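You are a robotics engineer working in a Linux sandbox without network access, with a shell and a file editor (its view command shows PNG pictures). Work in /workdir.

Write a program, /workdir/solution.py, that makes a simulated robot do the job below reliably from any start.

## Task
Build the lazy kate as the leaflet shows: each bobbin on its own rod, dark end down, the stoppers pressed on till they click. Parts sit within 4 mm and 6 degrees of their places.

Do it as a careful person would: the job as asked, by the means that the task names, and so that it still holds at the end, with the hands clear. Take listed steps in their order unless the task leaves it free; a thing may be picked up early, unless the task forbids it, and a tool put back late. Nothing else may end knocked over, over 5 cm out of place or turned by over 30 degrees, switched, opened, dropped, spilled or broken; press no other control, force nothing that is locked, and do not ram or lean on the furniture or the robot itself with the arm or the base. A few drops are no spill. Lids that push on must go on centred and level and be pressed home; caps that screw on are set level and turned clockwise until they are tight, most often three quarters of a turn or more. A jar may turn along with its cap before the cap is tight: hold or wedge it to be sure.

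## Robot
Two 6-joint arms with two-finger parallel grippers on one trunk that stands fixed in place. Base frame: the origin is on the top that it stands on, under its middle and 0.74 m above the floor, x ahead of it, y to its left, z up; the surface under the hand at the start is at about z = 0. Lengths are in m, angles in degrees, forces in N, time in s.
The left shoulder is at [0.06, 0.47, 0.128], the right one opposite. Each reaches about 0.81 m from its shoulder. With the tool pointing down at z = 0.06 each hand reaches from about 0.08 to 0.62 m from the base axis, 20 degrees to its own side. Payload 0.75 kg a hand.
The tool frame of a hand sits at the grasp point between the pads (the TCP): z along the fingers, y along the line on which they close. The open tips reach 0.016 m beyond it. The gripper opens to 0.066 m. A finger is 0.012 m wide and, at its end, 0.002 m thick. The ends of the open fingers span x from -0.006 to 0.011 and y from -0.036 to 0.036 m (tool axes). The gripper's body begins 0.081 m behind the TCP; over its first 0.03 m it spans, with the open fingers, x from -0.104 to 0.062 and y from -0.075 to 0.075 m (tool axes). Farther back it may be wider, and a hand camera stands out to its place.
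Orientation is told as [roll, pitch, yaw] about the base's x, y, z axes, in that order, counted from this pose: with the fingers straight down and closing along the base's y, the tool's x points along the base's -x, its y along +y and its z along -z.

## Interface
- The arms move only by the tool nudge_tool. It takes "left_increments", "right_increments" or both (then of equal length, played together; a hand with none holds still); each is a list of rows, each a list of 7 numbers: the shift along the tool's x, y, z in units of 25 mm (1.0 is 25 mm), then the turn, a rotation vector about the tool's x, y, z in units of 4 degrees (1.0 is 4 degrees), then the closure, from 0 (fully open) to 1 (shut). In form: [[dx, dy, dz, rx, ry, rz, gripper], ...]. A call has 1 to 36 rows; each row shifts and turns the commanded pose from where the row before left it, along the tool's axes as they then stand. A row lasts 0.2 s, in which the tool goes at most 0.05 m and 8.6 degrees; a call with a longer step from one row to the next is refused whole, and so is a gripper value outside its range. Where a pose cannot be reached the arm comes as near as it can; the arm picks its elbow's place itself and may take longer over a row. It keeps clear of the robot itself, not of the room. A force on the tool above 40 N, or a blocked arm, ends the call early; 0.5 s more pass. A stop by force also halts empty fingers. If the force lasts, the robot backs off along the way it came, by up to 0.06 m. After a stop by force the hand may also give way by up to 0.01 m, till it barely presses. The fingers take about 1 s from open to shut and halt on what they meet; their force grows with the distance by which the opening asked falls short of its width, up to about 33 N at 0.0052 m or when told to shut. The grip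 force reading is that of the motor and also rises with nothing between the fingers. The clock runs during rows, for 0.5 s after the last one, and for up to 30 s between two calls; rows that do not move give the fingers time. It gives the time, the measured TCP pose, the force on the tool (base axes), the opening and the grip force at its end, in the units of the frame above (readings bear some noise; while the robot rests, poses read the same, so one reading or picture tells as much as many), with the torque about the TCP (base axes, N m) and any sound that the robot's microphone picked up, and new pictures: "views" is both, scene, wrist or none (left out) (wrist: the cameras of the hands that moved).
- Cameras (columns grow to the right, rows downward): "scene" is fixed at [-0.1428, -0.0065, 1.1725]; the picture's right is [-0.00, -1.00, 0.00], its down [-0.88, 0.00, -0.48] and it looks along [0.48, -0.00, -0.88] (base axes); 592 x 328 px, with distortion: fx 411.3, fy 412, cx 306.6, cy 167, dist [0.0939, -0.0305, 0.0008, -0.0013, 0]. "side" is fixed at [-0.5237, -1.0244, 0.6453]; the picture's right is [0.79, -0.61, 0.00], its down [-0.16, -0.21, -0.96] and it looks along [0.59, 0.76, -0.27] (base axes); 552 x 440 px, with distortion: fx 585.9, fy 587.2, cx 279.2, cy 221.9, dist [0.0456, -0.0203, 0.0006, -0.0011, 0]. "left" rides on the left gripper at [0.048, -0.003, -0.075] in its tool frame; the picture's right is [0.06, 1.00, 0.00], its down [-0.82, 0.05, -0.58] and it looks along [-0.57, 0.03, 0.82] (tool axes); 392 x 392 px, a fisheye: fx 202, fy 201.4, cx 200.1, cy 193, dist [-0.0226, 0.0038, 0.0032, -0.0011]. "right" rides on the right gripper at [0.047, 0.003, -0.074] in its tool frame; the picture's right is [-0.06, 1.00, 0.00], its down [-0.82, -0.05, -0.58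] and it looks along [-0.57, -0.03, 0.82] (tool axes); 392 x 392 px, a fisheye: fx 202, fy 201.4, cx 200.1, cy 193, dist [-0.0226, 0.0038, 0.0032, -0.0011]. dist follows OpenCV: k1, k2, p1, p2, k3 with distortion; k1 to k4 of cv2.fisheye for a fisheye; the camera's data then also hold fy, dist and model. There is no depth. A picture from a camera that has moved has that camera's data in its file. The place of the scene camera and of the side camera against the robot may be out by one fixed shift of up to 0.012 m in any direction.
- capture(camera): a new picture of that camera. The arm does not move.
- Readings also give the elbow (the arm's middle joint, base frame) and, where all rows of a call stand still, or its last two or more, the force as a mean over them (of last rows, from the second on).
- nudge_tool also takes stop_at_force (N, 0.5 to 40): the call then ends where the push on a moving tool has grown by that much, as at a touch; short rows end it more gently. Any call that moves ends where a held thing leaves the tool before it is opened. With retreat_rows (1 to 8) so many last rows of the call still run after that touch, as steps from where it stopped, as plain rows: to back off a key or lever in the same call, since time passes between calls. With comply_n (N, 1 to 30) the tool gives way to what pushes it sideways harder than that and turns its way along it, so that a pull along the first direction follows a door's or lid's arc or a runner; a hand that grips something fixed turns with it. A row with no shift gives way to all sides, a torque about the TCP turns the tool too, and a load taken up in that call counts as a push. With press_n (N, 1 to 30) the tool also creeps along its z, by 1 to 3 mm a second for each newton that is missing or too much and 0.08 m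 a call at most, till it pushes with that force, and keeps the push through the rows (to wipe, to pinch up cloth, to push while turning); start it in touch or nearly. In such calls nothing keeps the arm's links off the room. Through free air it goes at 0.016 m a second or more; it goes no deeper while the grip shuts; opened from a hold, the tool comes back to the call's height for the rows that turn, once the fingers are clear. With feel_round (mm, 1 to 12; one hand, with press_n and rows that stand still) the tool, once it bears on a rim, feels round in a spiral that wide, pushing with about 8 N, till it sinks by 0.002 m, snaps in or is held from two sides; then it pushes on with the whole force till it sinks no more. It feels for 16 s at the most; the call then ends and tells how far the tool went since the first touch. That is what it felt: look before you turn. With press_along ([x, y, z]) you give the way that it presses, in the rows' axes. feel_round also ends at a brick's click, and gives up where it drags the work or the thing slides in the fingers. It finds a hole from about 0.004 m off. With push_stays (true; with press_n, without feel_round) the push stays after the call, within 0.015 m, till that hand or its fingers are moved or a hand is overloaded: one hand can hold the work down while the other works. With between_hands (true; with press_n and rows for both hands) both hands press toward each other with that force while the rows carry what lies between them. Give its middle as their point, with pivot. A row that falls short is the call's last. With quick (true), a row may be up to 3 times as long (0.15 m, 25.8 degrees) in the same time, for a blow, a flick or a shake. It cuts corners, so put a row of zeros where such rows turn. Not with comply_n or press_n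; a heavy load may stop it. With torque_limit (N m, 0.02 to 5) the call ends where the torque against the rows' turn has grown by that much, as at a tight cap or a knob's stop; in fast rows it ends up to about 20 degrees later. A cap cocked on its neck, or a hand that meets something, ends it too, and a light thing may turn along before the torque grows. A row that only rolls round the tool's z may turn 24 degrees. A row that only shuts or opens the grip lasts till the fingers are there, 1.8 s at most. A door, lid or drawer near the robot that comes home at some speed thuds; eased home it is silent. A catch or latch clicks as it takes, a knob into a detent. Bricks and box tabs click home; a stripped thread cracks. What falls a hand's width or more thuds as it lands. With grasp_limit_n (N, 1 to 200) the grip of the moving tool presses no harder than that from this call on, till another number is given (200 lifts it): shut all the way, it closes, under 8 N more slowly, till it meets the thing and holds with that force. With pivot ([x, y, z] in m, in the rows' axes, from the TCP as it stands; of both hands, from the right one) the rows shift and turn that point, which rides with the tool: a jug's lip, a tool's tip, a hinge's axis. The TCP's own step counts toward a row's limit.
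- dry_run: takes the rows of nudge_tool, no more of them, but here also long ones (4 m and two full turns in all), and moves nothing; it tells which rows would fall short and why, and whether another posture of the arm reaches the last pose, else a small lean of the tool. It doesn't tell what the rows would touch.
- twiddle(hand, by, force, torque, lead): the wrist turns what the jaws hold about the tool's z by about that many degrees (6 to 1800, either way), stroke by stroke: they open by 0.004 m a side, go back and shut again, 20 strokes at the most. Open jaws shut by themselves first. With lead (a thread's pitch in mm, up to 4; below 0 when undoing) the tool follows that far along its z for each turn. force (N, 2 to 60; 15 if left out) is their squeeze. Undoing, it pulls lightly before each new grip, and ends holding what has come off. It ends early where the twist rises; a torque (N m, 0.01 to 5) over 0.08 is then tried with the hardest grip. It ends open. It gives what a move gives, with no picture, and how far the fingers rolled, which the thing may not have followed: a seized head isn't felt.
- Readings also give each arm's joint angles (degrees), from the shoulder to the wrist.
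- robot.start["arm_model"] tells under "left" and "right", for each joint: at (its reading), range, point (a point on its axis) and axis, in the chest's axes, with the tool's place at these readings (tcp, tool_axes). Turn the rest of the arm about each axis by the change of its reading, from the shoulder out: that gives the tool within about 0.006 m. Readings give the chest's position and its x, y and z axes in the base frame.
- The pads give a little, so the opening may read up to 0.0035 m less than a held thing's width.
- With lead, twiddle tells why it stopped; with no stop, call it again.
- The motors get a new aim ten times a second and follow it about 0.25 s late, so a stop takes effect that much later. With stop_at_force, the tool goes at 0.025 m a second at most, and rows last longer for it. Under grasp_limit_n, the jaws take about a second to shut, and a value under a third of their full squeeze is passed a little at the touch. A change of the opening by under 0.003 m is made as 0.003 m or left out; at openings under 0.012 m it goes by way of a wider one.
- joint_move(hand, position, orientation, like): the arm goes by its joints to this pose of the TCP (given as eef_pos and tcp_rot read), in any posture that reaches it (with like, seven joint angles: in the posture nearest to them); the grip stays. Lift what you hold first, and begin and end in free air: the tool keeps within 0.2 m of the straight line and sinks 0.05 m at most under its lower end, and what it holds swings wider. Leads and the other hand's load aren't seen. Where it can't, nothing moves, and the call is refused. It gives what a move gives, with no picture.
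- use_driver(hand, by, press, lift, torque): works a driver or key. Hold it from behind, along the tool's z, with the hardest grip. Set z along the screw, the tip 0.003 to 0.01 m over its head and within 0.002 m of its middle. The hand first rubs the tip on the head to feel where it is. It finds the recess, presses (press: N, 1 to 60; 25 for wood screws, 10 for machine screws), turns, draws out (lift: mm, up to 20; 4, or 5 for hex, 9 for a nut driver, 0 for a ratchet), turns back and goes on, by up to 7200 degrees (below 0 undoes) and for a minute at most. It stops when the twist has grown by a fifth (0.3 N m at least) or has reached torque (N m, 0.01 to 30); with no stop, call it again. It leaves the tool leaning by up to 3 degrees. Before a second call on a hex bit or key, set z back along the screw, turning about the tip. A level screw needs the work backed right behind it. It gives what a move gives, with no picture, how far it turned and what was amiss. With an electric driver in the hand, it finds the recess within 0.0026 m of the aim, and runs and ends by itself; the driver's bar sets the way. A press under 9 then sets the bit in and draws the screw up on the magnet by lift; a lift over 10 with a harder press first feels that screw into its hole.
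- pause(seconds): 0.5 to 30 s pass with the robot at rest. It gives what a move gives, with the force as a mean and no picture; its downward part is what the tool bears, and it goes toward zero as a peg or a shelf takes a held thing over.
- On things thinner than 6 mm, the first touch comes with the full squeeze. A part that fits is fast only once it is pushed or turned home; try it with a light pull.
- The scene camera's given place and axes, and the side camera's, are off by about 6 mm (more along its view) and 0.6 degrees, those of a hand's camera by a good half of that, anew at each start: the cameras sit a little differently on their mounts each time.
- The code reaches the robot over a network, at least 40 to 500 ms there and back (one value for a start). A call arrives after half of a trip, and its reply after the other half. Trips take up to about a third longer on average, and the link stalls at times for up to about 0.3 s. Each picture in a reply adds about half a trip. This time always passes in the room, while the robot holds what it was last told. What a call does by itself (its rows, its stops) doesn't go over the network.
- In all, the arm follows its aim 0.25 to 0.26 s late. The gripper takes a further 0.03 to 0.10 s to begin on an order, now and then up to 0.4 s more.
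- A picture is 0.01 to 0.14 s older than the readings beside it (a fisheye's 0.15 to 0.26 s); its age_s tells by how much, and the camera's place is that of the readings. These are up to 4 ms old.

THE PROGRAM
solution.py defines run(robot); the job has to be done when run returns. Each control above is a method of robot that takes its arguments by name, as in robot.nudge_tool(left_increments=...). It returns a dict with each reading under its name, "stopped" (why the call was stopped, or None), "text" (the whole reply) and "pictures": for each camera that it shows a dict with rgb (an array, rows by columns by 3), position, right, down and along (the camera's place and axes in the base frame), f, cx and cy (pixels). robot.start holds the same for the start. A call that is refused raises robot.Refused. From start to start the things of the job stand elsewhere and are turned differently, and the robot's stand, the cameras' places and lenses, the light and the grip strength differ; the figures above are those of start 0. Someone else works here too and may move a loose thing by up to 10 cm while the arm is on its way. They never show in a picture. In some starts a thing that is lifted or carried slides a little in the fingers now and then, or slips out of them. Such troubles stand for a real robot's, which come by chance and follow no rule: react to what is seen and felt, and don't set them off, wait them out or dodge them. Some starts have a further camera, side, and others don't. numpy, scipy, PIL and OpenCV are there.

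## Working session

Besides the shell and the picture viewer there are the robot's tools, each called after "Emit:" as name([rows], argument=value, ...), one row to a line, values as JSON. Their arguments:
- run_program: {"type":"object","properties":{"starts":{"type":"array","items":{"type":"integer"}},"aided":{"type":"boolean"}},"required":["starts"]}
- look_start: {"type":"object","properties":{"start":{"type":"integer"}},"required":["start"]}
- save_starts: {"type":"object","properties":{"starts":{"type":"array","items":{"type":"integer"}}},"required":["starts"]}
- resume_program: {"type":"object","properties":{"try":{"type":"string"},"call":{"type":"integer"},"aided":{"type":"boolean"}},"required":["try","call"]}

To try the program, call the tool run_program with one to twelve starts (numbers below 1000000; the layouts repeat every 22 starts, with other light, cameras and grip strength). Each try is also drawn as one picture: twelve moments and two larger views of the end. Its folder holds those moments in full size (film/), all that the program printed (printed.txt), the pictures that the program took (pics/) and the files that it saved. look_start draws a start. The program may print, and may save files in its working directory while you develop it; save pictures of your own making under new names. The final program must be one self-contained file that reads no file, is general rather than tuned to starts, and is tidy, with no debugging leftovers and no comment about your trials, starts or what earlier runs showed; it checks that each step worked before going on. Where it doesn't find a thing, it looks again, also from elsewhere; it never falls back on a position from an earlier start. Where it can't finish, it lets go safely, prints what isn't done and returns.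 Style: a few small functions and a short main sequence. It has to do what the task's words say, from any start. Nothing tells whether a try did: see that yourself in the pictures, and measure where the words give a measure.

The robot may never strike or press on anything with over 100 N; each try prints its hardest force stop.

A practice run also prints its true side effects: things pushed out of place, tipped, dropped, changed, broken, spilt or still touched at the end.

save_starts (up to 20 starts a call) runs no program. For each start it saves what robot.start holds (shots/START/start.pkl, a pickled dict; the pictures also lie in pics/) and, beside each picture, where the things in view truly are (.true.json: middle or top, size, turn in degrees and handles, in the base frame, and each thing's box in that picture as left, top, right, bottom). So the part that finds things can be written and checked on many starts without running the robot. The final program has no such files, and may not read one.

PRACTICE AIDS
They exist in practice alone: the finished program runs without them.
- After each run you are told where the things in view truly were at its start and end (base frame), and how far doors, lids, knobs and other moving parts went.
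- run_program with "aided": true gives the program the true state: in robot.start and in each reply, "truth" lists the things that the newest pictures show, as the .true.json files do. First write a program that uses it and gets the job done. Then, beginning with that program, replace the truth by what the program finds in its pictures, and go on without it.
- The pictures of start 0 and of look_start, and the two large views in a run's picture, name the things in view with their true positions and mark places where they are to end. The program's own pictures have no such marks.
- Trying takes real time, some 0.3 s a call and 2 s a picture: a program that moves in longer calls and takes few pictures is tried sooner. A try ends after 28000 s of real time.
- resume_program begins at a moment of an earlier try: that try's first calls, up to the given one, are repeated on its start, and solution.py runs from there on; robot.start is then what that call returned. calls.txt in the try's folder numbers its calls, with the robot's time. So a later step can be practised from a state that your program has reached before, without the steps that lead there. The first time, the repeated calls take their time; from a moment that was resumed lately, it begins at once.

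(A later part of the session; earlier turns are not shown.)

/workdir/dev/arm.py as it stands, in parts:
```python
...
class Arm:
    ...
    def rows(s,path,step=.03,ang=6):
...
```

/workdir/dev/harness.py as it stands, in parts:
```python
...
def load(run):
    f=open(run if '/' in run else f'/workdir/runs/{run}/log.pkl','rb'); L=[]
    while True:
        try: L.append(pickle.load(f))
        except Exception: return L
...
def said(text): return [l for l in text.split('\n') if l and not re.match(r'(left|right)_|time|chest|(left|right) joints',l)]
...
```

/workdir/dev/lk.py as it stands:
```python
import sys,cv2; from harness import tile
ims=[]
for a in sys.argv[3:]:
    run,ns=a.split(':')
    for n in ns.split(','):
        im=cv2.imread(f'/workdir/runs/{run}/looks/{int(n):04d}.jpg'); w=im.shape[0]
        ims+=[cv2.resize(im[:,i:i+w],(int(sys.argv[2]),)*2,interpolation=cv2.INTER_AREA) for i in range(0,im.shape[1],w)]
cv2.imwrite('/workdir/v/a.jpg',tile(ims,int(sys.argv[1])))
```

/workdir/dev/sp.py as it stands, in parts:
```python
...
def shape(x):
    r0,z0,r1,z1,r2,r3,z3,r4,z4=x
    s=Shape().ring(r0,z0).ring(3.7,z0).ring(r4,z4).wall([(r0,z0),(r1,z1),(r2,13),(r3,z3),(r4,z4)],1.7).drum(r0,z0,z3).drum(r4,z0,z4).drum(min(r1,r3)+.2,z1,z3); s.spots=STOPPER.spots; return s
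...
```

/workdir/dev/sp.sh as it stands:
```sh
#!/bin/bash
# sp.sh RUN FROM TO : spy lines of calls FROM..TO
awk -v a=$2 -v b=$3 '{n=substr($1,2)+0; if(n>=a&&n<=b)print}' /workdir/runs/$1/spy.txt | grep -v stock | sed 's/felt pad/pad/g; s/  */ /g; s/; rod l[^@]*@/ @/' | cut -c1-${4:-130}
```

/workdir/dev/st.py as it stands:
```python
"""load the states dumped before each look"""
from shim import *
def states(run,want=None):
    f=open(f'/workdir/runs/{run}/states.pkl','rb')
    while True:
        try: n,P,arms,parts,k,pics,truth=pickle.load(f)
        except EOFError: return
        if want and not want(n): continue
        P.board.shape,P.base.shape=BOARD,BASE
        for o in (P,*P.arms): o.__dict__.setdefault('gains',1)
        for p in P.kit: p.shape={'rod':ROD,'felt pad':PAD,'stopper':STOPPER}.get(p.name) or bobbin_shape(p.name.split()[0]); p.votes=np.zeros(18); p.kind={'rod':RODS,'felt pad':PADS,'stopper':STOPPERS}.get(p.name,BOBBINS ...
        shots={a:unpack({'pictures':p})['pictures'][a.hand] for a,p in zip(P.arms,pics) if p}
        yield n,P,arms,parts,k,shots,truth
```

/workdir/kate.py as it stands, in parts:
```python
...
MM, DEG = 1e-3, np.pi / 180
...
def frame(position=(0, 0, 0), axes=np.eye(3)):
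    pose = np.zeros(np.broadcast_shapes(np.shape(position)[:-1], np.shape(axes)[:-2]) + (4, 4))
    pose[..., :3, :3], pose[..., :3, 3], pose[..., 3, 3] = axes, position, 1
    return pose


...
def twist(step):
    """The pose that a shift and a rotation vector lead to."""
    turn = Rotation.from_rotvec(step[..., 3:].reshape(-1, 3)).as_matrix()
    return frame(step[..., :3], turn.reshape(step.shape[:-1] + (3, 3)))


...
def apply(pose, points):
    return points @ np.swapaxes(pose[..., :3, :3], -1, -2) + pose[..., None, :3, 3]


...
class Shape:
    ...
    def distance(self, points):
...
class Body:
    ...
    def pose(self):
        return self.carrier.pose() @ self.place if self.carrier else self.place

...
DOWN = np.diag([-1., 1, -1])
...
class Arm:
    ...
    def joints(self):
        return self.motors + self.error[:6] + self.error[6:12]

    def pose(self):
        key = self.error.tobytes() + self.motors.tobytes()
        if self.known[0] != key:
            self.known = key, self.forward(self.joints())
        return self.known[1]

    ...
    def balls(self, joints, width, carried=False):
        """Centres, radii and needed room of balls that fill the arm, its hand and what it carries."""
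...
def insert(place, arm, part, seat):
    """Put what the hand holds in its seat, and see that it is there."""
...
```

```bash
cd /workdir/dev; cat > t5.py <<'E'
from st import *
np.set_printoptions(precision=2)
run=sys.argv[1]; a,b=int(sys.argv[2]),int(sys.argv[3])
for n,P,arms,parts,k,shots,truth in states(run,lambda n:a<=n<=b):
    arm=parts[0].carrier if isinstance(parts[0].carrier,Arm) else arms[0]
    print(n,'lag',(arm.lag-SAG)/DEG,'short',(arm.meant-arm.motors)/DEG,'q',(arm.motors/DEG).round(),'trend',arm.trend.round())
    last=arm,P
arm,P=last
print('mast gap',(P.mast.shape.distance(apply(inv(P.mast.pose()),arm.balls(arm.joints(),.04)[0]))-arm.balls(arm.joints(),.04)[1]).min(), 'error',arm.error[:6]/DEG,arm.error[12:]*1e3)
L=load(run)
for n in range(a,b):
    if L[n][0]=='nudge_tool' and (t:=said(L[n][2]['text'])): print(n,t[0][:200])
E
timeout 200 python3 t5.py 025_start86 160 200; python3 lk.py 4 450 025_start86:176,185
```

```text
164 lag [0. 0. 0. 0. 0. 0.] short [ 0.01 -0.73  0.77  0.32  0.04 -0.35] q [-79. -42.  44.  54.  89. -92.] trend [ 1.  1.  1. -1. -1. -1.]
167 lag [0. 0. 0. 0. 0. 0.] short [-0.02 -0.96  1.39  0.43 -0.33 -0.57] q [-78. -41.  47.  54.  87. -94.] trend [-1.  1.  1.  1. -1. -1.]
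170 lag [-0.02 -0.96  1.    0.43 -0.33 -0.57] short [ 0.    0.05  0.38 -0.14  0.03  0.03] q [-79. -42.  49.  55.  86. -96.] trend [-1.  1.  1.  1. -1. -1.]
173 lag [-0.02 -0.93  1.    0.36 -0.32 -0.56] short [ 0.04 -0.08  0.72  0.08 -0.14 -0.3 ] q [-79. -42.  49.  55.  86. -95.] trend [-1.  1.  1.  1. -1. -1.]
176 lag [-0.   -0.96  1.    0.39 -0.37 -0.68] short [ 0.1  -0.04  0.55 -0.11  0.04 -0.01] q [-79. -42.  49.  55.  86. -96.] trend [-1.  1.  1.  1. -1. -1.]
179 lag [ 0.04 -0.98  1.    0.35 -0.36 -0.68] short [-0.03 -0.05  0.68  0.16 -0.04  0.15] q [-79. -42.  49.  55.  86. -96.] trend [-1.  1.  1.  1. -1. -1.]
182 lag [ 0.03 -1.    1.    0.41 -0.37 -0.62] short [-0.02  0.06  0.34 -0.06  0.23 -0.03] q [-79. -42.  49.  55.  86. -96.] trend [-1.  1.  1.  1. -1. -1.]
185 lag [ 0.02 -0.97  1.    0.39 -0.28 -0.64] short [-0.01  0.29  0.41 -0.39  0.24 -0.33] q [-79. -42.  50.  56.  84. -97.] trend [-1.  1.  1.  1. -1. -1.]
188 lag [ 0.02 -0.97  1.    0.39 -0.28 -0.64] short [ 0.04 -0.31  0.83 -0.1  -0.12 -0.21] q [-79. -42.  48.  56.  85. -95.] trend [-1. -1. -1. -1.  1.  1.]
191 lag [ 0.02 -0.97  1.    0.39 -0.28 -0.64] short [-0.05 -0.21  1.17  0.09 -0.24 -0.44] q [-79. -43.  48.  55.  86. -94.] trend [-1.  1.  1.  1. -1. -1.]
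194 lag [-0.04 -1.    1.    0.48 -0.52 -1.  ] short [-0.01 -0.17  1.18  0.07 -0.09 -0.03] q [-79. -42.  49.  55.  85. -95.] trend [-1.  1.  1.  1. -1. -1.]
197 lag [-0.04 -1.    1.    0.52 -0.57 -1.  ] short [ 0.03  0.11  0.65 -0.07  0.31  0.07] q [-79. -43.  50.  56.  85. -96.] trend [-1.  1.  1.  1. -1. -1.]
200 lag [-0.03 -0.96  1.    0.49 -0.44 -0.97] short [ 0.01 -0.11  1.03  0.06 -0.11 -0.03] q [-79. -43.  50.  55.  85. -96.] trend [-1.  1.  1.  1. -1. -1.]
mast gap 0.07664352619188274 error [ 0.1  -0.05 -0.03  0.41 -0.78  1.02] [8.11 1.02]
```

View /workdir/runs/025_start86/film.png

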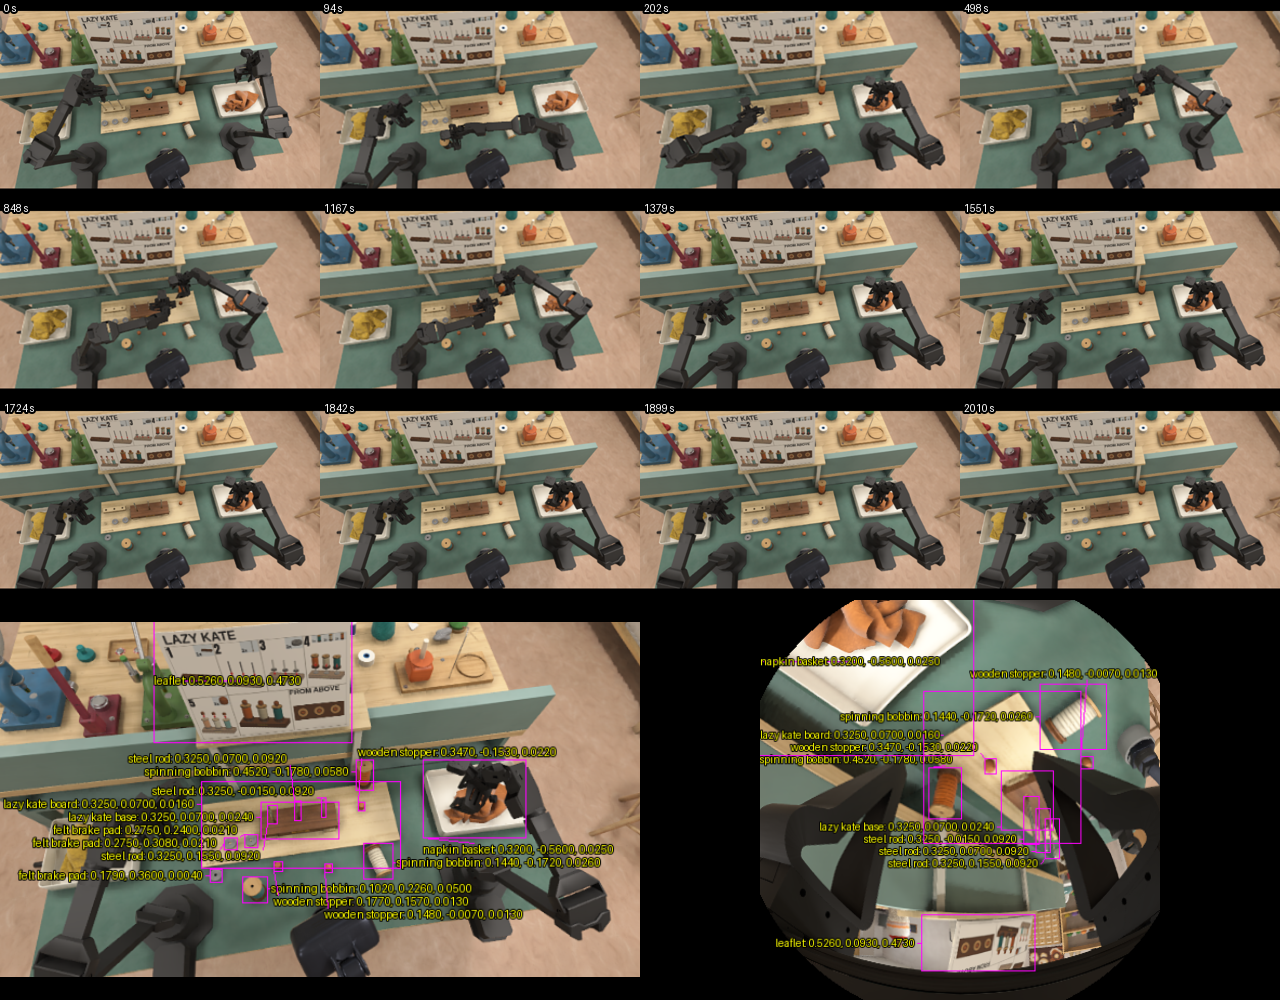

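```bash
cd /workdir/dev; ./sp.sh 025_start86 534 600 170 | cut -c1-150; cat > t6.py <<'E'
from harness import *
L=load(sys.argv[1])
for n in range(int(sys.argv[2]),int(sys.argv[3])):
    nm,k,r=L[n]
    if nm=='capture': continue
    h='left' if 'left_increments' in k or k.get('hand')=='left' else 'right'; rows=k.get(h+'_increments',[[0]])
    print(n,nm[:5],h[0],len(rows),'g%.2f'%rows[-1][-1],{a:b for a,b in k.items() if a in('grasp_limit_n','views')},*( ['t%.1f'%r['time'],np.round(r[h+'_eef_pos'],3).tolist(),r[h+'_grip_width'],r[h+'_gripper_force'],r[h+'_wrist_force'],r['stopped'],r.get('heard')] if isinstance(r,dict) else [r]))
E
python3 t6.py 025_start86 560 572; python3 t6.py 025_start86 154 159
```

```text
[534 1250s] look lr 1273 0.69 d 0 0 pad l4.3/4 e[11.8 1.9 1.1] @[ 3.7 -18.8 29.5] F[-1. 4.9 -1.5]
[534 1250s] TROUBLE in insert the pad does not go in
[535 1253s] PUT pad [179. 369. 0.] 0
[535 1253s] TROUBLE in carry the left arm finds no free way
[536 1268s] PUT pad [188. 363. 0.] 0
[539 1288s] way 40 az -129
[540 1289s] look l 523 0.68 d 1 pad l5.0/1 e[12.2 1.6 -1.5] 
[542 1292s] look l 459 0.65 d 1 pad l1.0/3 e[11.4 0.4 -0.8] 
[544 1295s] look l 436 0.67 d 0 pad l1.4/3 e[10.9 -0.9 -1. ] 
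[548 1304s] look l 688 0.69 d 0 pad l0.8/0 e[12.4 1.8 0.6] 
[549 1307s] SURVEY
[553 1320s] look lr 1753 0.72 d 3 1 
[554 1320s] found pad l0.0/0 e[13. 2.3 -0. ]; pad l0.0/0 e[12.8 2.3 -0. ]; pad l0.8/0 e[12.4 1.8 0.6]; grey bobbin l90.2/90 e[14.1 1.5 1.1]; teal bobb
[555 1320s] PICK pad left [288. 242. 21.] grip 50 az -110 tilt 50 least 1
[557 1331s] look l 707 0.68 d 1 pad l0.1/0 e[13. 2. -0.1] 
[559 1336s] look l 619 0.66 d 1 pad l0.1/0 e[13. 2.1 -0. ] 
[561 1340s] look l 561 0.67 d 0 pad l0.2/0 e[13.1 2.1 -0. ] 
[563 1345s] look l 547 0.65 d 0 pad l0.3/0 e[13.2 2. -0. ] 
[565 1351s] look l 553 0.67 d 1 pad l0.3/0 e[13. 2. -0.] 
[567 1356s] look l 563 0.67 d 0 pad l0.3/0 e[13.1 2. -0.1] 
[568 1361s] TROUBLE in pick the pad is not between the fingers
[572 1369s] SURVEY
[575 1377s] look lr 1743 0.71 d 2 0 
[576 1377s] found pad l0.3/0 e[13.1 2. -0.1]; pad l0.0/0 e[12.8 2.3 -0. ]; pad l0.8/0 e[12.4 1.8 0.6]; grey bobbin l90.2/90 e[14.1 1.5 1.1]; teal bobb
[577 1377s] PICK pad left [191. 362. 5.] grip 35 az -150 tilt 34 least 1
[579 1388s] look l 519 0.72 d 1 pad l0.3/0 e[12.1 1.6 0.6] 
[579 1388s] judge 1.37 shows 0.80 0.80
[581 1393s] look l 331 0.74 d 1 pad l0.2/0 e[12. 1.6 0.6] 
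[581 1393s] judge 1.38 shows 0.83 0.77
[583 1397s] look l 229 0.76 d 1 pad l0.3/0 e[11.9 1.7 0.6] 
[583 1397s] judge 1.32 shows 0.84 0.69
[585 1403s] look l 235 0.74 d 0 pad l0.4/0 e[11.9 1.7 0.5] 
[587 1408s] look l 236 0.75 d 1 pad l0.5/0 e[11.8 1.7 0.5] 
[589 1413s] look l 236 0.74 d 0 pad l0.6/0 e[11.8 1.7 0.5] 
[590 1418s] TROUBLE in pick the pad is not between the fingers
[594 1426s] SURVEY
[597 1435s] look lr 1746 0.71 d 2 0 
[598 1435s] found pad l0.3/0 e[13.1 2. -0.1]; pad l0.0/0 e[12.8 2.3 -0. ]; pad l0.6/0 e[11.8 1.7 0.5]; grey bobbin l90.2/90 e[14.1 1.5 1.1]; teal bobb
[599 1435s] PICK pad left [288. 310. 21.] grip 50 az -90 tilt 50 least 1
560 nudge l 10 g0.12 {} t1338.9 [0.282, 0.238, 0.051] 0.058 0.0 [0.2, 0.0, 1.7] None None
561 nudge l 1 g0.12 {'views': 'wrist'} t1339.9 [0.282, 0.238, 0.05] 0.058 0.3 [1.1, -0.3, 2.0] None None
562 nudge l 16 g0.12 {} t1344.4 [0.282, 0.238, 0.05] 0.058 0.1 [-0.2, 0.1, 1.4] None None
563 nudge l 1 g0.12 {'views': 'wrist'} t1345.4 [0.282, 0.238, 0.05] 0.058 0.2 [-0.1, 0.9, 1.2] None None
564 nudge l 16 g0.12 {} t1349.9 [0.284, 0.238, 0.05] 0.058 0.1 [0.7, 0.4, 2.7] None None
565 nudge l 1 g0.12 {'views': 'wrist'} t1350.8 [0.283, 0.238, 0.05] 0.058 0.0 [0.2, -0.3, 1.4] None None
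566 nudge l 16 g0.12 {} t1355.3 [0.283, 0.239, 0.051] 0.058 0.0 [1.0, 0.2, 1.6] None None
567 nudge l 1 g0.12 {'views': 'wrist'} t1356.4 [0.283, 0.239, 0.051] 0.058 0.1 [0.1, 1.4, 1.3] None None
568 nudge l 1 g1.00 {'grasp_limit_n': 6} t1361.2 [0.282, 0.239, 0.048] 0.0 19.1 [-0.9, -0.3, 1.0] None None
569 pause r 1 g0.00 {} t1363.6 [0.232, -0.386, 0.273] 0.0655 0.0 [0.9, 0.2, 0.1] None None
570 nudge l 1 g0.77 {} t1364.8 [0.282, 0.239, 0.048] 0.0151 0.1 [0.4, -0.1, -0.3] None None
571 nudge l 5 g0.77 {} t1366.6 [0.295, 0.261, 0.094] 0.0151 0.0 [-0.5, -0.4, -3.2] None None
154 nudge l 6 g0.12 {} t403.8 [0.28, 0.379, 0.031] 0.058 0.1 [0.7, 0.6, 1.6] None None
155 nudge l 1 g0.12 {'views': 'wrist'} t404.7 [0.28, 0.379, 0.03] 0.058 0.0 [0.2, 0.7, 1.5] None None
156 nudge l 1 g1.00 {'grasp_limit_n': 6} t407.9 [0.28, 0.378, 0.03] 0.0349 4.2 [2.3, 2.1, 0.5] None None
157 nudge l 11 g1.00 {} t410.8 [0.278, 0.376, 0.08] 0.0342 5.4 [-0.6, 0.0, -2.9] None None
158 nudge l 1 g1.00 {'views': 'wrist'} t411.8 [0.278, 0.376, 0.08] 0.0342 4.6 [0.7, -0.4, -2.9] None None
```

```bash
cd /workdir/dev; cat > drift.py <<'E'
"""integrated command minus measured pose after each move"""
from harness import *
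from kate import *
def drift(run,hand):
    L=load(run); aim=None
    for n,(nm,k,r) in enumerate(L):
        if not isinstance(r,dict) or nm in('capture','start'): continue
        pose=frame(r[hand+'_eef_pos'],Rotation.from_euler('xyz',r[hand+'_tcp_rot'],degrees=True).as_matrix()@DOWN)
        if nm=='joint_move' and k['hand']==hand: aim=frame(k['position'],Rotation.from_euler('xyz',k['orientation'],degrees=True).as_matrix()@DOWN)
        rows=k.get(hand+'_increments')
        if not rows or aim is None: continue
        for row in rows: aim=aim@twist(np.array(row[:6])*([.025]*3+[4*DEG]*3))
        if len(rows)>1: yield n,len(rows),(aim[:3,3]-pose[:3,3])*1e3,Rotation.from_matrix(aim[:3,:3]@pose[:3,:3].T).as_rotvec()/DEG,pose[:3,3]*1e3,r
if __name__=='__main__':
    a,b,s=map(int,sys.argv[3:6])
    for n,c,d,w,p,r in [x for x in drift(sys.argv[1],sys.argv[2]) if a<=x[0]<=b][::s]: print(n,c,d,w,p.round(),np.round(r[sys.argv[2]+'_joint angles']))
E
python3 drift.py 025_start86 left 100 200 1;  python3 drift.py 025_start86 left 200 800 12
```

```text
102 10 [-0.7  0.1  2.5] [-0.4 -0.2 -0.3] [327.  75.  92.] [ 67.  11.   0. 117. -67.  29.  92.]
105 5 [ 3.4 -2.   6.8] [-1.  -0.3  0.2] [330.  74.  78.] [ 66.  13.   0. 116. -62.  27.  88.]
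109 10 [-0.7  2.3 10.7] [-1.5 -0.6  0. ] [298.  93. 118.] [ 69.   4.   0. 119. -54.  33.  81.]
114 36 [6.6 3.2 4.8] [-0.4 -0.9  0.5] [336. 390. 119.] [ -9. -23.   0. 147.  58.  46. -97.]
117 7 [0.3 1.3 0.5] [-0.4 -0.1  0.3] [356. 378.  92.] [  -6.  -14.    0.  147.   71.   41. -110.]
119 6 [5.3 1.4 4. ] [-0.3 -0.7  0.1] [367. 365.  74.] [  -2.   -9.    0.  147.   78.   36. -115.]
122 11 [4.4 1.4 9.8] [-0.2 -1.7 -0.2] [365. 365. 124.] [ -2. -17.   0. 142.  62.  41. -94.]
124 31 [-0.1 -0.1  1.5] [-0.4 -0.4 -0.6] [328. 158. 129.] [ 63.  -3.   0. 125. -56.  37.  86.]
128 15 [-0.8  1.   1.4] [-0.3 -0.4 -0.5] [329. 156. 110.] [ 64.  -0.   0. 126. -62.  35.  93.]
131 15 [-0.1  0.4  1.5] [-0.2 -0.3 -0.7] [328. 160. 102.] [ 64.   0.   0. 128. -65.  34.  97.]
134 15 [-0.   0.6  1.7] [-0.5 -0.1 -0.3] [328. 159. 102.] [ 64.   1.   0. 128. -66.  34.  97.]
137 6 [0.3 0.7 1.2] [-0.4 -0.1 -0.3] [328. 159.  92.] [ 64.   2.   0. 129. -68.  33. 100.]
140 5 [1.3 1.6 1.1] [-0.2 -0.3  0. ] [328. 160.  78.] [ 63.   4.   0. 130. -73.  32. 105.]
144 10 [-1.1  1.8  7.3] [-1.2 -0.6 -0.2] [292. 174. 116.] [ 69.  -6.   0. 132. -61.  38.  96.]
149 36 [2.3 0.6 2. ] [-0.5 -0.2  0. ] [294. 387.  65.] [ 20.  -2.   0. 127.  -1.  69. -41.]
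150 32 [-0.7  2.4 -0.4] [-0.1 -0.1  0. ] [298. 421.  64.] [ -20.   12.    0.  128.   40.   84. -150.]
152 7 [-1.   1.2 -0.2] [-0.3 -0.2  0.2] [289. 396.  46.] [ -16.   13.    0.  132.   43.   79. -152.]
154 6 [-1.7  0.2  0.1] [-0.6 -0.2 -0.1] [280. 379.  31.] [ -13.   15.    0.  135.   46.   75. -154.]
157 11 [3.4 3.5 5.5] [ 0.2 -1.2 -0.2] [278. 376.  80.] [ -13.    6.    0.  135.   45.   82. -147.]
159 36 [2.5 0.4 4.4] [-0.4 -0.7  0.3] [293. 286. 207.] [ 32.  -4.   0. 100.   9.  96. -37.]
160 36 [1.2 3.4 4.4] [-0.7 -0.3  0. ] [308.  28. 310.] [ 79.  26.   0.  53. -55.  97.  81.]
161 6 [1.2 2.8 4.4] [-0.6 -0.3  0.2] [324. -16. 204.] [ 78.  37.   0.  55. -54.  88.  92.]
165 15 [-0.9  1.7  5.5] [-0.7 -0.7 -0.3] [325. -15. 187.] [ 78.  37.   0.  58. -54.  87.  94.]
168 15 [-1.2  1.8  4.7] [-0.6 -0.5 -0.3] [325. -12. 184.] [ 79.  36.   0.  60. -55.  86.  96.]
171 15 [-0.7  2.4  4.2] [-0.7 -0.7 -0.2] [324. -13. 184.] [ 79.  37.   0.  60. -55.  86.  95.]
174 15 [-0.3  2.7  4.7] [-0.7 -0.5 -0.1] [324. -14. 183.] [ 79.  37.   0.  60. -55.  86.  96.]
177 15 [-0.7  2.5  4.8] [-0.4 -0.7 -0.3] [324. -13. 183.] [ 79.  36.   0.  60. -55.  86.  96.]
180 15 [-0.9  2.4  5.4] [-0.7 -0.6 -0.2] [324. -13. 183.] [ 79.  36.   0.  60. -55.  86.  96.]
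183 8 [-1.5  2.7  2.1] [-0.7 -0.2  0.2] [326. -15. 176.] [ 79.  37.   0.  62. -56.  84.  97.]
186 3 [-1.4  4.3 20.4] [-2.4 -0.6  0. ] [326. -17. 188.] [ 79.  37.   0.  59. -56.  85.  95.]
189 16 [-1.3  3.3  3.5] [-0.7 -0.7 -0.2] [326. -14. 193.] [ 78.  36.   0.  59. -55.  86.  94.]
192 15 [-1.3  2.9  3.5] [-0.6 -0.7 -0.3] [325. -14. 186.] [ 79.  36.   0.  60. -56.  85.  95.]
195 15 [-1.1  2.7  3.4] [-0.6 -0.7 -0.1] [325. -14. 186.] [ 79.  36.   0.  61. -56.  85.  96.]
198 15 [-1.   2.8  3.3] [-0.6 -0.7 -0.2] [325. -13. 185.] [ 79.  36.   0.  61. -55.  85.  96.]
201 15 [-0.6  3.4  4. ] [-0.5 -0.7 -0.6] [325. -14. 185.] [ 79.  36.   0.  61. -55.  85.  96.]
237 16 [0.2 3.1 3.1] [-0.4 -0.5 -0.2] [324. -12. 194.] [ 79.  35.   0.  61. -55.  85.  94.]
273 15 [0.1 3.7 1.2] [-0.5 -0.5  0.1] [324. -15. 187.] [ 79.  35.   0.  62. -55.  84.  95.]
311 3 [-0.4  4.7 18.5] [-2.5 -0.7 -0.1] [326. -19. 189.] [ 78.  31.   0.  70. -58.  75.  95.]
347 15 [-0.3  4.6 -0.1] [-0.7 -0.2 -0.3] [327. -14. 188.] [ 78.  30.   0.  71. -57.  74.  93.]
383 3 [-0.4  6.2 16. ] [-2.4 -0.4 -0.1] [326. -22. 192.] [ 78.  30.   0.  70. -57.  73.  94.]
421 15 [ 0.4  5.1 -1.1] [-0.5 -0.4 -0.2] [326. -16. 189.] [ 78.  37.   0.  59. -55.  86.  95.]
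457 11 [2.1 6.2 0.5] [-0.9 -0.5 -0.1] [326. -22. 178.] [ 79.  38.   0.  58. -56.  85.  96.]
493 15 [ 1.8  6.5 -3.4] [-0.6 -0.3  0. ] [324. -16. 191.] [ 79.  37.   0.  58. -55.  87.  95.]
529 11 [ 1.4  6.3 -2.2] [-0.8 -0.1 -0. ] [326. -25. 180.] [ 79.  39.   0.  57. -55.  86.  96.]
560 10 [ -3.    8.7 -24.9] [-1.   0.7  0. ] [282. 238.  51.] [  18.    8.    0.  134.   62.   60. -134.]
593 6 [  1.7  10.7 -21.3] [-0.8 -0.4  0.1] [205. 355.  94.] [  13.  -10.    0.  136.   24.   81. -144.]
626 10 [ -3.7   9.5 -25.7] [-1.   1.1  0.3] [284. 238.  51.] [  16.   11.    0.  134.   66.   63. -140.]
659 6 [  0.6  10.1 -22.5] [-1.2 -0.5  0.2] [210. 352.  96.] [  17.   -6.    0.  132.   20.   84. -148.]
692 11 [ -4.3  11.  -27.4] [-0.9  1.   0.2] [188. 355.  40.] [  15.    6.    0.  137.   24.   78. -158.]
725 6 [  1.   10.  -23.7] [-1.1 -0.2  0.1] [209. 352.  99.] [  17.   -7.    0.  132.   20.   85. -148.]
758 10 [ -3.4  10.1 -29.4] [-0.8  1.2  0.4] [281. 305.  54.] [   3.   -2.    0.  148.   68.   55. -137.]
791 6 [  0.6   8.8 -23.3] [-1.1 -0.1  0.3] [195. 349. 104.] [  24.  -21.    0.  138.   17.   76. -130.]
```

```bash
cd /workdir/dev; cat > t7.py <<'E'
from drift import *
import glob
for d in sorted(glob.glob('/workdir/runs/025_*'))[:8]:
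    for hand in ('left','right'):
        s=1 if hand=='left' else -1
        D=[x for x in drift(os.path.basename(d),hand) if norm(x[4]-(250,380*s,270))<45]
        if D: print(d[-3:],hand[0],' '.join('%d:%s'%(x[0],x[2].round().astype(int).tolist()) for x in D[::max(1,len(D)//5)]+D[-1:]).replace(', ',','))
E
timeout 500 python3 t7.py; python3 - <<'E'
import sys; sys.path.insert(0,'/workdir/dev')
from harness import *
L=load('025_start86'); print(L[168][2]['text'][:900]); print(np.array(L[168][1]['left_increments']).round(4).tolist())
E
```

```text
102 l 3:[-1,-1,2] 13:[-2,0,2] 279:[1,2,2] 300:[0,3,2] 306:[0,2,2] 312:[1,3,3] 341:[0,4,3] 415:[3,4,8] 415:[3,4,8]
102 r 4:[-1,2,2] 87:[-1,-1,1] 159:[-1,-1,1] 294:[-2,0,0] 315:[-3,-1,0] 344:[-1,0,2] 417:[-1,1,1] 417:[-1,1,1]
104 l 3:[-1,0,2] 281:[-2,-1,2] 371:[-2,1,2] 464:[-3,1,2] 594:[-4,2,2] 597:[-3,2,2]
104 r 4:[0,1,3] 84:[0,-1,7] 156:[-1,0,2] 238:[0,0,2] 478:[0,-1,1] 580:[-1,-1,0] 600:[-2,0,1] 600:[-2,0,1]
t71 l 3:[0,0,2] 13:[-2,1,2] 302:[0,3,2] 339:[-1,2,1] 408:[1,3,7] 442:[-1,3,1] 544:[0,3,0] 547:[0,2,0] 547:[0,2,0]
t71 r 4:[0,2,2] 66:[0,0,7] 138:[0,1,1] 215:[0,0,1] 363:[0,0,8] 490:[-1,-1,0] 550:[-1,-2,1] 550:[-1,-2,1]
t76 l 3:[0,-1,2] 13:[0,0,2] 298:[-1,-1,1] 342:[-2,0,1] 438:[-2,-1,1] 541:[-2,-1,-1] 544:[-3,-1,-1] 544:[-3,-1,-1]
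t76 r 4:[-1,2,3] 82:[-1,-1,1] 217:[-1,0,3] 364:[0,-1,7] 480:[-3,-3,3] 547:[-2,-2,3] 547:[-2,-2,3]
t81 l 3:[0,-2,2] 19:[-1,-1,2] 31:[1,-1,7] 342:[1,2,3] 445:[-1,3,4] 560:[-2,2,4] 560:[-2,2,4]
t81 r 4:[-1,2,2] 28:[-1,0,2] 102:[0,-1,0] 174:[-2,0,2] 260:[0,0,1] 496:[0,-3,2] 563:[0,-2,1] 563:[0,-2,1]
t82 l 3:[0,0,2] 255:[1,2,7] 349:[-1,1,2] 440:[1,1,2] 604:[0,1,2] 607:[-1,1,2]
t82 r 4:[-2,1,2] 74:[-1,0,2] 136:[-1,1,2] 215:[-1,0,2] 454:[0,0,1] 553:[0,0,6] 593:[-1,0,1] 610:[-1,0,0]
t84 l 3:[0,0,3] 13:[-1,0,3] 315:[0,0,3] 360:[-2,1,3] 421:[0,1,7] 452:[0,1,3] 508:[-2,1,3] 557:[-2,1,4] 560:[-2,1,3] 560:[-2,1,3]
t84 r 4:[0,2,2] 76:[0,0,0] 159:[0,1,1] 236:[0,2,2] 381:[2,0,6] 543:[-1,2,4] 563:[2,2,5] 563:[2,2,5]
t86 l 3:[0,0,2] 573:[1,13,-20] 639:[0,14,-21] 705:[1,14,-21] 771:[-1,13,-23] 815:[-1,14,-23]
t86 r 4:[-1,1,3] 39:[-1,-2,3] 69:[0,0,2] 148:[-1,-1,1] 410:[-1,0,2] 551:[-1,-1,1]
time: 452.2
left_eef_pos: [0.3251, -0.0125, 0.1838]
left_tcp_rot: [-0.6, -55.2, 11.7]
left_wrist_force: [-0.1, -0.6, 1.0]
left_wrist_torque: [0.06, 0.05, 0.06]
left_grip_width: 0.0342
left_gripper_force: 5.3
left_joint angles: [78.6, 36.5, 0.0, 60.4, -55.4, 85.7, 95.7]
left_elbow: [0.1048, 0.2481, 0.3341]
right_eef_pos: [0.3417, -0.1261, 0.2197]
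right_tcp_rot: [-3.4, -28.6, 101.5]
right_wrist_force: [-0.6, -0.4, 0.1]
right_wrist_torque: [-0.07, 0.02, 0.02]
right_grip_width: 0.0655
right_gripper_force: 0.0
right_joint angles: [40.6, 4.4, 0.0, 90.9, 24.6, 68.7, -65.9]
right_elbow: [0.123, -0.4159, 0.4231]
left joints allow a turn about the tool's z of: [270.0, -80.0]
chest position: [-0.0, 0.0002, 0.1279]
chest axes: [[1.0, 0.0, 0.0], [0.0, 1.0, 0.0], [0.0, 0.0, 1.0]]
[[-0.3961, -0.0438, -0.2803, 0.1347, 0.0027, -0.2223, 1.0], [-0.2018, 0.015, -0.1464, 0.0533, 0.0097, -0.0752, 1.0], [-0.3341, 0.2994, 0.062, -0.1825, 0.0761, -0.164, 1.0], [-0.2791, 0.1796, -0.0122, -0.086, 0.0247, -0.1625, 1.0], [0.0, 0.0, 0.0, 0.0, 0.0, 0.0, 1.0], [0.5228, -0.1849, 0.177, 0.0112, -0.1164, 0.2934, 1.0], [0.1362, -0.0527, 0.0083, 0.0462, -0.0574, 0.078, 1.0], [0.1333, -0.0528, 0.0075, 0.0474, -0.0628, 0.0787, 1.0], [0.1341, -0.0528, 0.0065, 0.0484, -0.0619, 0.0791, 1.0], [0.0287, 0.0004, 0.0198, 0.0, -0.0004, -0.0005, 1.0], [0.0719, 0.0005, 0.0496, 0.001, -0.0009, -0.0011, 1.0], [0.0936, 0.0006, 0.0646, 0.0012, -0.0011, -0.0013, 1.0], [0.0937, 0.0007, 0.0647, 0.0011, -0.0012, -0.0011, 1.0], [0.0721, 0.0006, 0.0498, 0.0008, -0.0009, -0.0008, 1.0], [0.0289, 0.0003, 0.0199, 0.0003, -0.0004, -0.0003, 1.0]]
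```

```bash
cd /workdir/dev; grep -n "TROUBLE" ../runs/025_start82/spy.txt ../runs/025_start102/spy.txt ../runs/025_start94/spy.txt | grep -v "no part" | cut -c1-160; n=$(grep TROUBLE ../runs/025_start82/spy.txt | head -1 | sed 's/\[\([0-9]*\) .*/\1/'); ./sp.sh 025_start82 $((n-30)) $((n+25)) 150; python3 t6.py 025_start82 $((n-8)) $((n+4)) | cut -c1-170
```

```text
../runs/025_start82/spy.txt:337:[548 1215s] TROUBLE in pick the right arm was stopped: stopped in row 1 (right hand): the force on the tool passed its limit at 
../runs/025_start102/spy.txt:167:[291 673s] TROUBLE in carry INJECTED drop of bobbin
../runs/025_start102/spy.txt:194:[329 797s] TROUBLE in pick the right arm was stopped: stopped in row 10 (right hand): the held thing left the tool; the command
../runs/025_start94/spy.txt:157:[303 729s] TROUBLE in pick the grey bobbin is not where it should be
../runs/025_start94/spy.txt:178:[331 803s] TROUBLE in carry INJECTED drop of bobbin
[518 1150s] look r 115 0.64 d 1 stopper l179.3/180 e[30.8 6.3 0.2] 
[521 1155s] look r 224 0.61 d 6 stopper l178.7/179 e[27.9 5.4 8.2] 
[521 1155s] width 0.0241
[521 1155s] PUT stopper [ 300. -283. 19.] 90
[523 1169s] way 0 az 120
[524 1170s] look r 186 0.75 d 3 stopper l90.8/90 e[31.9 2.4 1. ] 
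[526 1172s] look r 120 0.72 d 0 stopper l90.9/90 e[32.2 2.2 0.6] 
[528 1175s] look r 96 0.62 d 1 stopper l90.1/89 e[32. 2.1 0.6] 
[532 1181s] look r 174 0.75 d 2 stopper l90.3/94 e[30.8 5.5 1.6] 
[533 1181s] PICK stopper right [ 292. -267. 23.] grip 50 az -49 tilt 41 least 1
[536 1193s] look r 153 0.90 d 2 stopper l90.7/94 e[31.4 5.4 0.7] 
[536 1193s] axis stopper l90.5/94 e[32.4 4.5 -1.8] [ 672. 971. 1080.]
[536 1193s] judge 1.23 shows 0.70 0.74
[538 1196s] look r 117 0.85 d 1 stopper l90.6/94 e[31.8 4.5 -1.7] 
[538 1196s] judge 1.13 shows 0.65 0.69
[540 1199s] look r 113 0.82 d 1 stopper l90.8/94 e[31.3 4.8 -1.5] 
[540 1199s] judge 1.07 shows 0.67 0.65
[542 1204s] look r 112 0.86 d 0 stopper l90.9/94 e[31.1 4.8 -1.3] 
[544 1209s] look r 115 0.87 d 1 stopper l91.0/94 e[31.1 4.7 -1.3] 
[546 1213s] look r 114 0.88 d 0 stopper l91.1/94 e[31. 4.7 -1.2] 
[548 1215s] TROUBLE in pick the right arm was stopped: stopped in row 1 (right hand): the force on the tool passed its limit at 51 N (the readings are
[552 1222s] SURVEY
[555 1230s] look lr 1350 0.62 d 3 3 
[556 1230s] found stopper l91.1/94 e[35. 7.7 -1.2]
[557 1230s] PICK stopper right [ 292. -268. 20.] grip 50 az -61 tilt 41 least 1
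[559 1239s] look r 127 0.90 d 2 stopper l91.6/94 e[31.2 4.2 -1.4] 
[559 1239s] axis stopper l90.5/94 e[31.3 4. -1.9] [1057. 1621. 1829.]
[559 1239s] judge 1.20 shows 0.69 0.74
[561 1242s] look r 118 0.89 d 1 stopper l90.7/94 e[31.1 4.2 -1.8] 
[561 1242s] judge 1.23 shows 0.68 0.69
[563 1245s] look r 105 0.83 d 1 stopper l90.8/94 e[30.5 4.6 -1.6] 
[563 1245s] judge 1.12 shows 0.68 0.63
[566 1250s] look r 85 0.87 d 1 stopper l91.6/94 e[30.4 4.1 -2.2] 
[566 1250s] width 0.0237
[566 1250s] INSERT the left stopper
[568 1262s] way 0 az 51
[571 1267s] look lr 1197 0.63 d 1 2 stopper l0.7/3 e[28.4 6.7 0.8] @[ 1. -2.6 26.3] F[-0.7 -0.6 0.5]
540 nudge r 1 g0.30 {'views': 'wrist'} t1199.0 [0.256, -0.261, 0.027] 0.0459 1.1 [-6.7, 3.4, 15.3] None None
541 nudge r 16 g0.30 {} t1203.1 [0.256, -0.264, 0.027] 0.0462 1.7 [-11.1, 3.5, 28.8] None None
542 nudge r 1 g0.30 {'views': 'wrist'} t1203.8 [0.256, -0.264, 0.027] 0.0462 1.7 [-10.5, 4.0, 29.2] None None
543 nudge r 16 g0.30 {} t1207.8 [0.254, -0.261, 0.027] 0.0462 2.4 [-12.5, 5.8, 34.5] None None
544 nudge r 1 g0.30 {'views': 'wrist'} t1208.6 [0.254, -0.261, 0.027] 0.0462 2.5 [-13.2, 5.4, 35.7] None None
545 nudge r 16 g0.30 {} t1212.6 [0.254, -0.262, 0.027] 0.0466 2.5 [-14.1, 5.4, 33.7] None None
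546 nudge r 1 g0.30 {'views': 'wrist'} t1213.3 [0.254, -0.262, 0.027] 0.0466 2.5 [-13.4, 6.0, 33.6] None None
547 nudge r 1 g1.00 {'grasp_limit_n': 200} t1214.4 [0.252, -0.265, 0.026] 0.0363 0.1 [3.5, 1.6, 3.3] stopped in row 1 (right hand): the force on the tool passed its limit
548 joint r 1 g0.00 {} t1215.2 [0.252, -0.265, 0.026] 0.0366 0.0 [0.4, 0.1, 1.9] None None
549 pause r 1 g0.00 {} t1217.2 [0.252, -0.265, 0.026] 0.037 0.2 [0.5, -0.2, 0.3] None None
550 pause r 1 g0.00 {} t1219.2 [0.252, -0.265, 0.026] 0.037 0.6 [0.0, -0.1, 0.3] None None
551 nudge r 1 g0.21 {} t1220.2 [0.254, -0.263, 0.027] 0.0518 0.1 [2.6, -1.4, 1.7] None None
```

```bash
cd /workdir/dev; cat > t8.py <<'E'
from harness import *
import glob
for d in sorted(glob.glob('/workdir/runs/02[05]_*')):
    L=load(os.path.basename(d)); free=[]; pre=[]; big=[]
    for n,(nm,k,r) in enumerate(L):
        if nm!='nudge_tool' or not isinstance(r,dict): continue
        h='left' if 'left_increments' in k else 'right'; F=np.linalg.norm(r[h+'_wrist_force'])
        if 'grasp_limit_n' in k: pre.append(np.linalg.norm(L[n-1][2][h+'_wrist_force']))
        if k.get('views') and len(L[n-1][1].get(h+'_increments',[]))>17: free.append(F)
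        if F>20: big.append((n,round(F)))
    if pre: print(d[-3:],'free',np.percentile(free,[50,95,100]),'before grip',np.sort(pre)[-4:],'big',big[:9])
E
timeout 550 python3 t8.py
```

```text
t46 free [3.6 5.2 5.3] before grip [4.5 4.8 7.2 7.3] big [(596, 21)]
t48 free [3.2 5.8 6.4] before grip [4.2 5.7 6.  7.7] big [(450, 21), (493, 22), (533, 22)]
t50 free [2.4 5.6 6.4] before grip [4.2 4.4 6.5 6.6] big []
t54 free [2.7 4.2 4.3] before grip [3.6 3.6 4.5 5.2] big []
t57 free [3.4 4.7 5.5] before grip [ 4.7  4.7  8.  10.2] big []
t58 free [3.  5.2 5.2] before grip [4.6 5.6 5.8 6.5] big []
t59 free [3.2 4.4 4.5] before grip [3.8 4.4 5.4 5.5] big []
t60 free [3.1 4.4 4.8] before grip [1.  3.7] big [(145, 22), (147, 20), (149, 21), (150, 21), (152, 22), (153, 23), (155, 22), (156, 22), (158, 27)]
t61 free [2.3 3.7 3.9] before grip [5.2 5.4 6.3 7. ] big [(477, 20)]
t62 free [3.1 5.1 5.4] before grip [3.9 5.2 6.4 8.2] big []
t63 free [3.1 5.  5.6] before grip [4.4 5.2 6.1 6.3] big []
t65 free [2.7 4.7 5.3] before grip [4.5 4.6 4.9 5.2] big [(513, 25)]
102 free [2.6 4.9 5.1] before grip [3.9 3.9 5.3 8.5] big []
104 free [3.  5.1 5.6] before grip [4.3 4.8 6.6 7.7] big [(475, 21), (592, 23)]
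t71 free [4.2 4.9 5. ] before grip [4.6 5.8 6.7 7.6] big []
t76 free [2.9 4.9 5.5] before grip [3.8 3.9 4.5 4.7] big []
t81 free [3.6 4.6 4.6] before grip [3.2 3.8 4.  5.1] big [(456, 20)]
t82 free [3.7 5.2 5.3] before grip [ 4.3  7.6  8.6 36.7] big [(506, 23), (541, 31), (542, 31), (543, 37), (544, 38), (545, 37), (546, 37)]
t84 free [2.8 4.4 4.7] before grip [4.6 4.9 6.4 8.5] big [(555, 24)]
t86 free [2.1 3.4 7.1] before grip [3.6 3.8 4.1 5. ] big []
t88 free [3.2 5.3 5.9] before grip [4.8 4.8 5.1 7.6] big []
t89 free [3.2 4.5 6. ] before grip [4.3 4.3 4.7 6. ] big []
t94 free [3.  4.6 5.4] before grip [3.1 3.4 3.5 3.8] big []
```

```bash
cd /workdir/dev; ./sp.sh 025_start102 291 345 170; python3 t6.py 025_start102 322 331 | cut -c1-200;  python3 lk.py 3 450 025_start102:$(ls ../runs/025_start102/looks | sed 's/.jpg//' | awk '$1>=316 && $1<=340' | head -5 | tr '\n' ',' | sed 's/,$//')
```

```text
[291 673s] TROUBLE in carry INJECTED drop of bobbin
[293 678s] SURVEY
[296 685s] look lr 1378 0.71 d 3 2 
[299 691s] look l 922 0.73 d 2 
[302 700s] look r 1022 0.75 d 1 
[303 705s] judge -0.02 shows 0.02 1.12
[303 705s] locate 0.00 teal bobbin l0.0/0 e[-365.2 -240. -9.5]
[305 712s] look l 893 0.73 d 0 
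[308 722s] look r 613 0.74 d 1 
[309 726s] judge -0.02 shows 0.02 1.48
[309 726s] locate 0.00 teal bobbin l0.0/0 e[-365.2 -240. -9.5]
[311 736s] look l 939 0.69 d 0 
[314 749s] look r 867 0.70 d 1 
[315 755s] judge -0.03 shows 0.03 2.38
[315 755s] locate 0.81 teal bobbin l94.7/96 e[13.2 10.9 1.3]
[315 755s] found teal bobbin l94.7/96 e[13.2 10.9 1.3]; orange bobbin l0.4/0 e[15.6 10.3 0.9]; stopper l0.1/0 e[13.3 7. -0.6]; stopper l0.2/0 e[13.7 8.3 -0.7]; stopper l0
[316 755s] PICK teal bobbin right [465. -15. 32.] grip 125 az 39 tilt 36 least 1
[319 777s] look r 598 0.70 d 2 teal bobbin l98.1/96 e[13.5 10.7 1. ] 
[319 777s] judge 0.85 shows 0.70 0.59
[321 780s] look r 584 0.70 d 2 teal bobbin l97.7/96 e[14.4 11.2 0.6] 
[321 780s] judge 0.75 shows 0.63 0.60
[323 783s] look r 452 0.71 d 1 teal bobbin l96.2/96 e[14. 11.3 0.6] 
[323 783s] judge 0.92 shows 0.68 0.58
[325 788s] look r 410 0.69 d 1 teal bobbin l96.4/96 e[14. 11.4 0.5] 
[329 797s] TROUBLE in pick the right arm was stopped: stopped in row 10 (right hand): the held thing left the tool; the commanded pose is now the measured one
[333 804s] SURVEY
[337 817s] look lr 1378 0.71 d 2 2 
[340 823s] look l 924 0.74 d 2 
[343 832s] look r 1020 0.75 d 2 
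[344 836s] judge -0.02 shows 0.02 0.99
[344 836s] locate 0.83 teal bobbin l93.9/96 e[15.1 11.3 0. ]
[344 836s] found teal bobbin l93.9/96 e[15.1 11.3 0. ]; orange bobbin l0.4/0 e[15.6 10.3 0.9]; stopper l0.1/0 e[13.3 7. -0.6]; stopper l0.2/0 e[13.7 8.3 -0.7]; stopper l0
[345 836s] PICK orange bobbin right [ 415. -214. 60.] grip 35 az 13 tilt 35 least 1
322 nudge r 6 g0.00 {} t782.5 [0.446, -0.029, 0.033] 0.066 0.1 [-2.6, -2.1, 1.0] None None
323 nudge r 1 g0.00 {'views': 'wrist'} t783.4 [0.446, -0.028, 0.034] 0.066 0.0 [-1.2, -1.5, 0.9] None None
324 nudge r 16 g0.00 {} t787.7 [0.444, -0.031, 0.031] 0.066 0.0 [-2.9, -3.5, 0.8] None None
325 nudge r 1 g0.00 {'views': 'wrist'} t788.5 [0.444, -0.031, 0.031] 0.066 0.1 [-2.5, -2.7, 1.3] None None
326 nudge r 1 g1.00 {'grasp_limit_n': 200} t790.7 [0.446, -0.029, 0.032] 0.0451 31.9 [0.5, 0.9, 0.5] None None
327 nudge r 9 g1.00 {} t793.1 [0.43, -0.031, 0.033] 0.0451 32.1 [4.3, 4.6, -2.8] None None
328 nudge r 11 g1.00 {} t795.9 [0.43, -0.03, 0.073] 0.0 22.5 [1.5, 1.9, 0.7] stopped in row 10 (right hand): the held thing left the tool; the commanded pose is now the measured one None
329 joint r 1 g0.00 {} t796.8 [0.43, -0.03, 0.073] 0.0 23.3 [1.1, 0.5, 0.5] None None
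330 pause r 1 g0.00 {} t799.0 [0.43, -0.03, 0.073] 0.0 22.3 [0.8, 0.7, -0.1] None None
```

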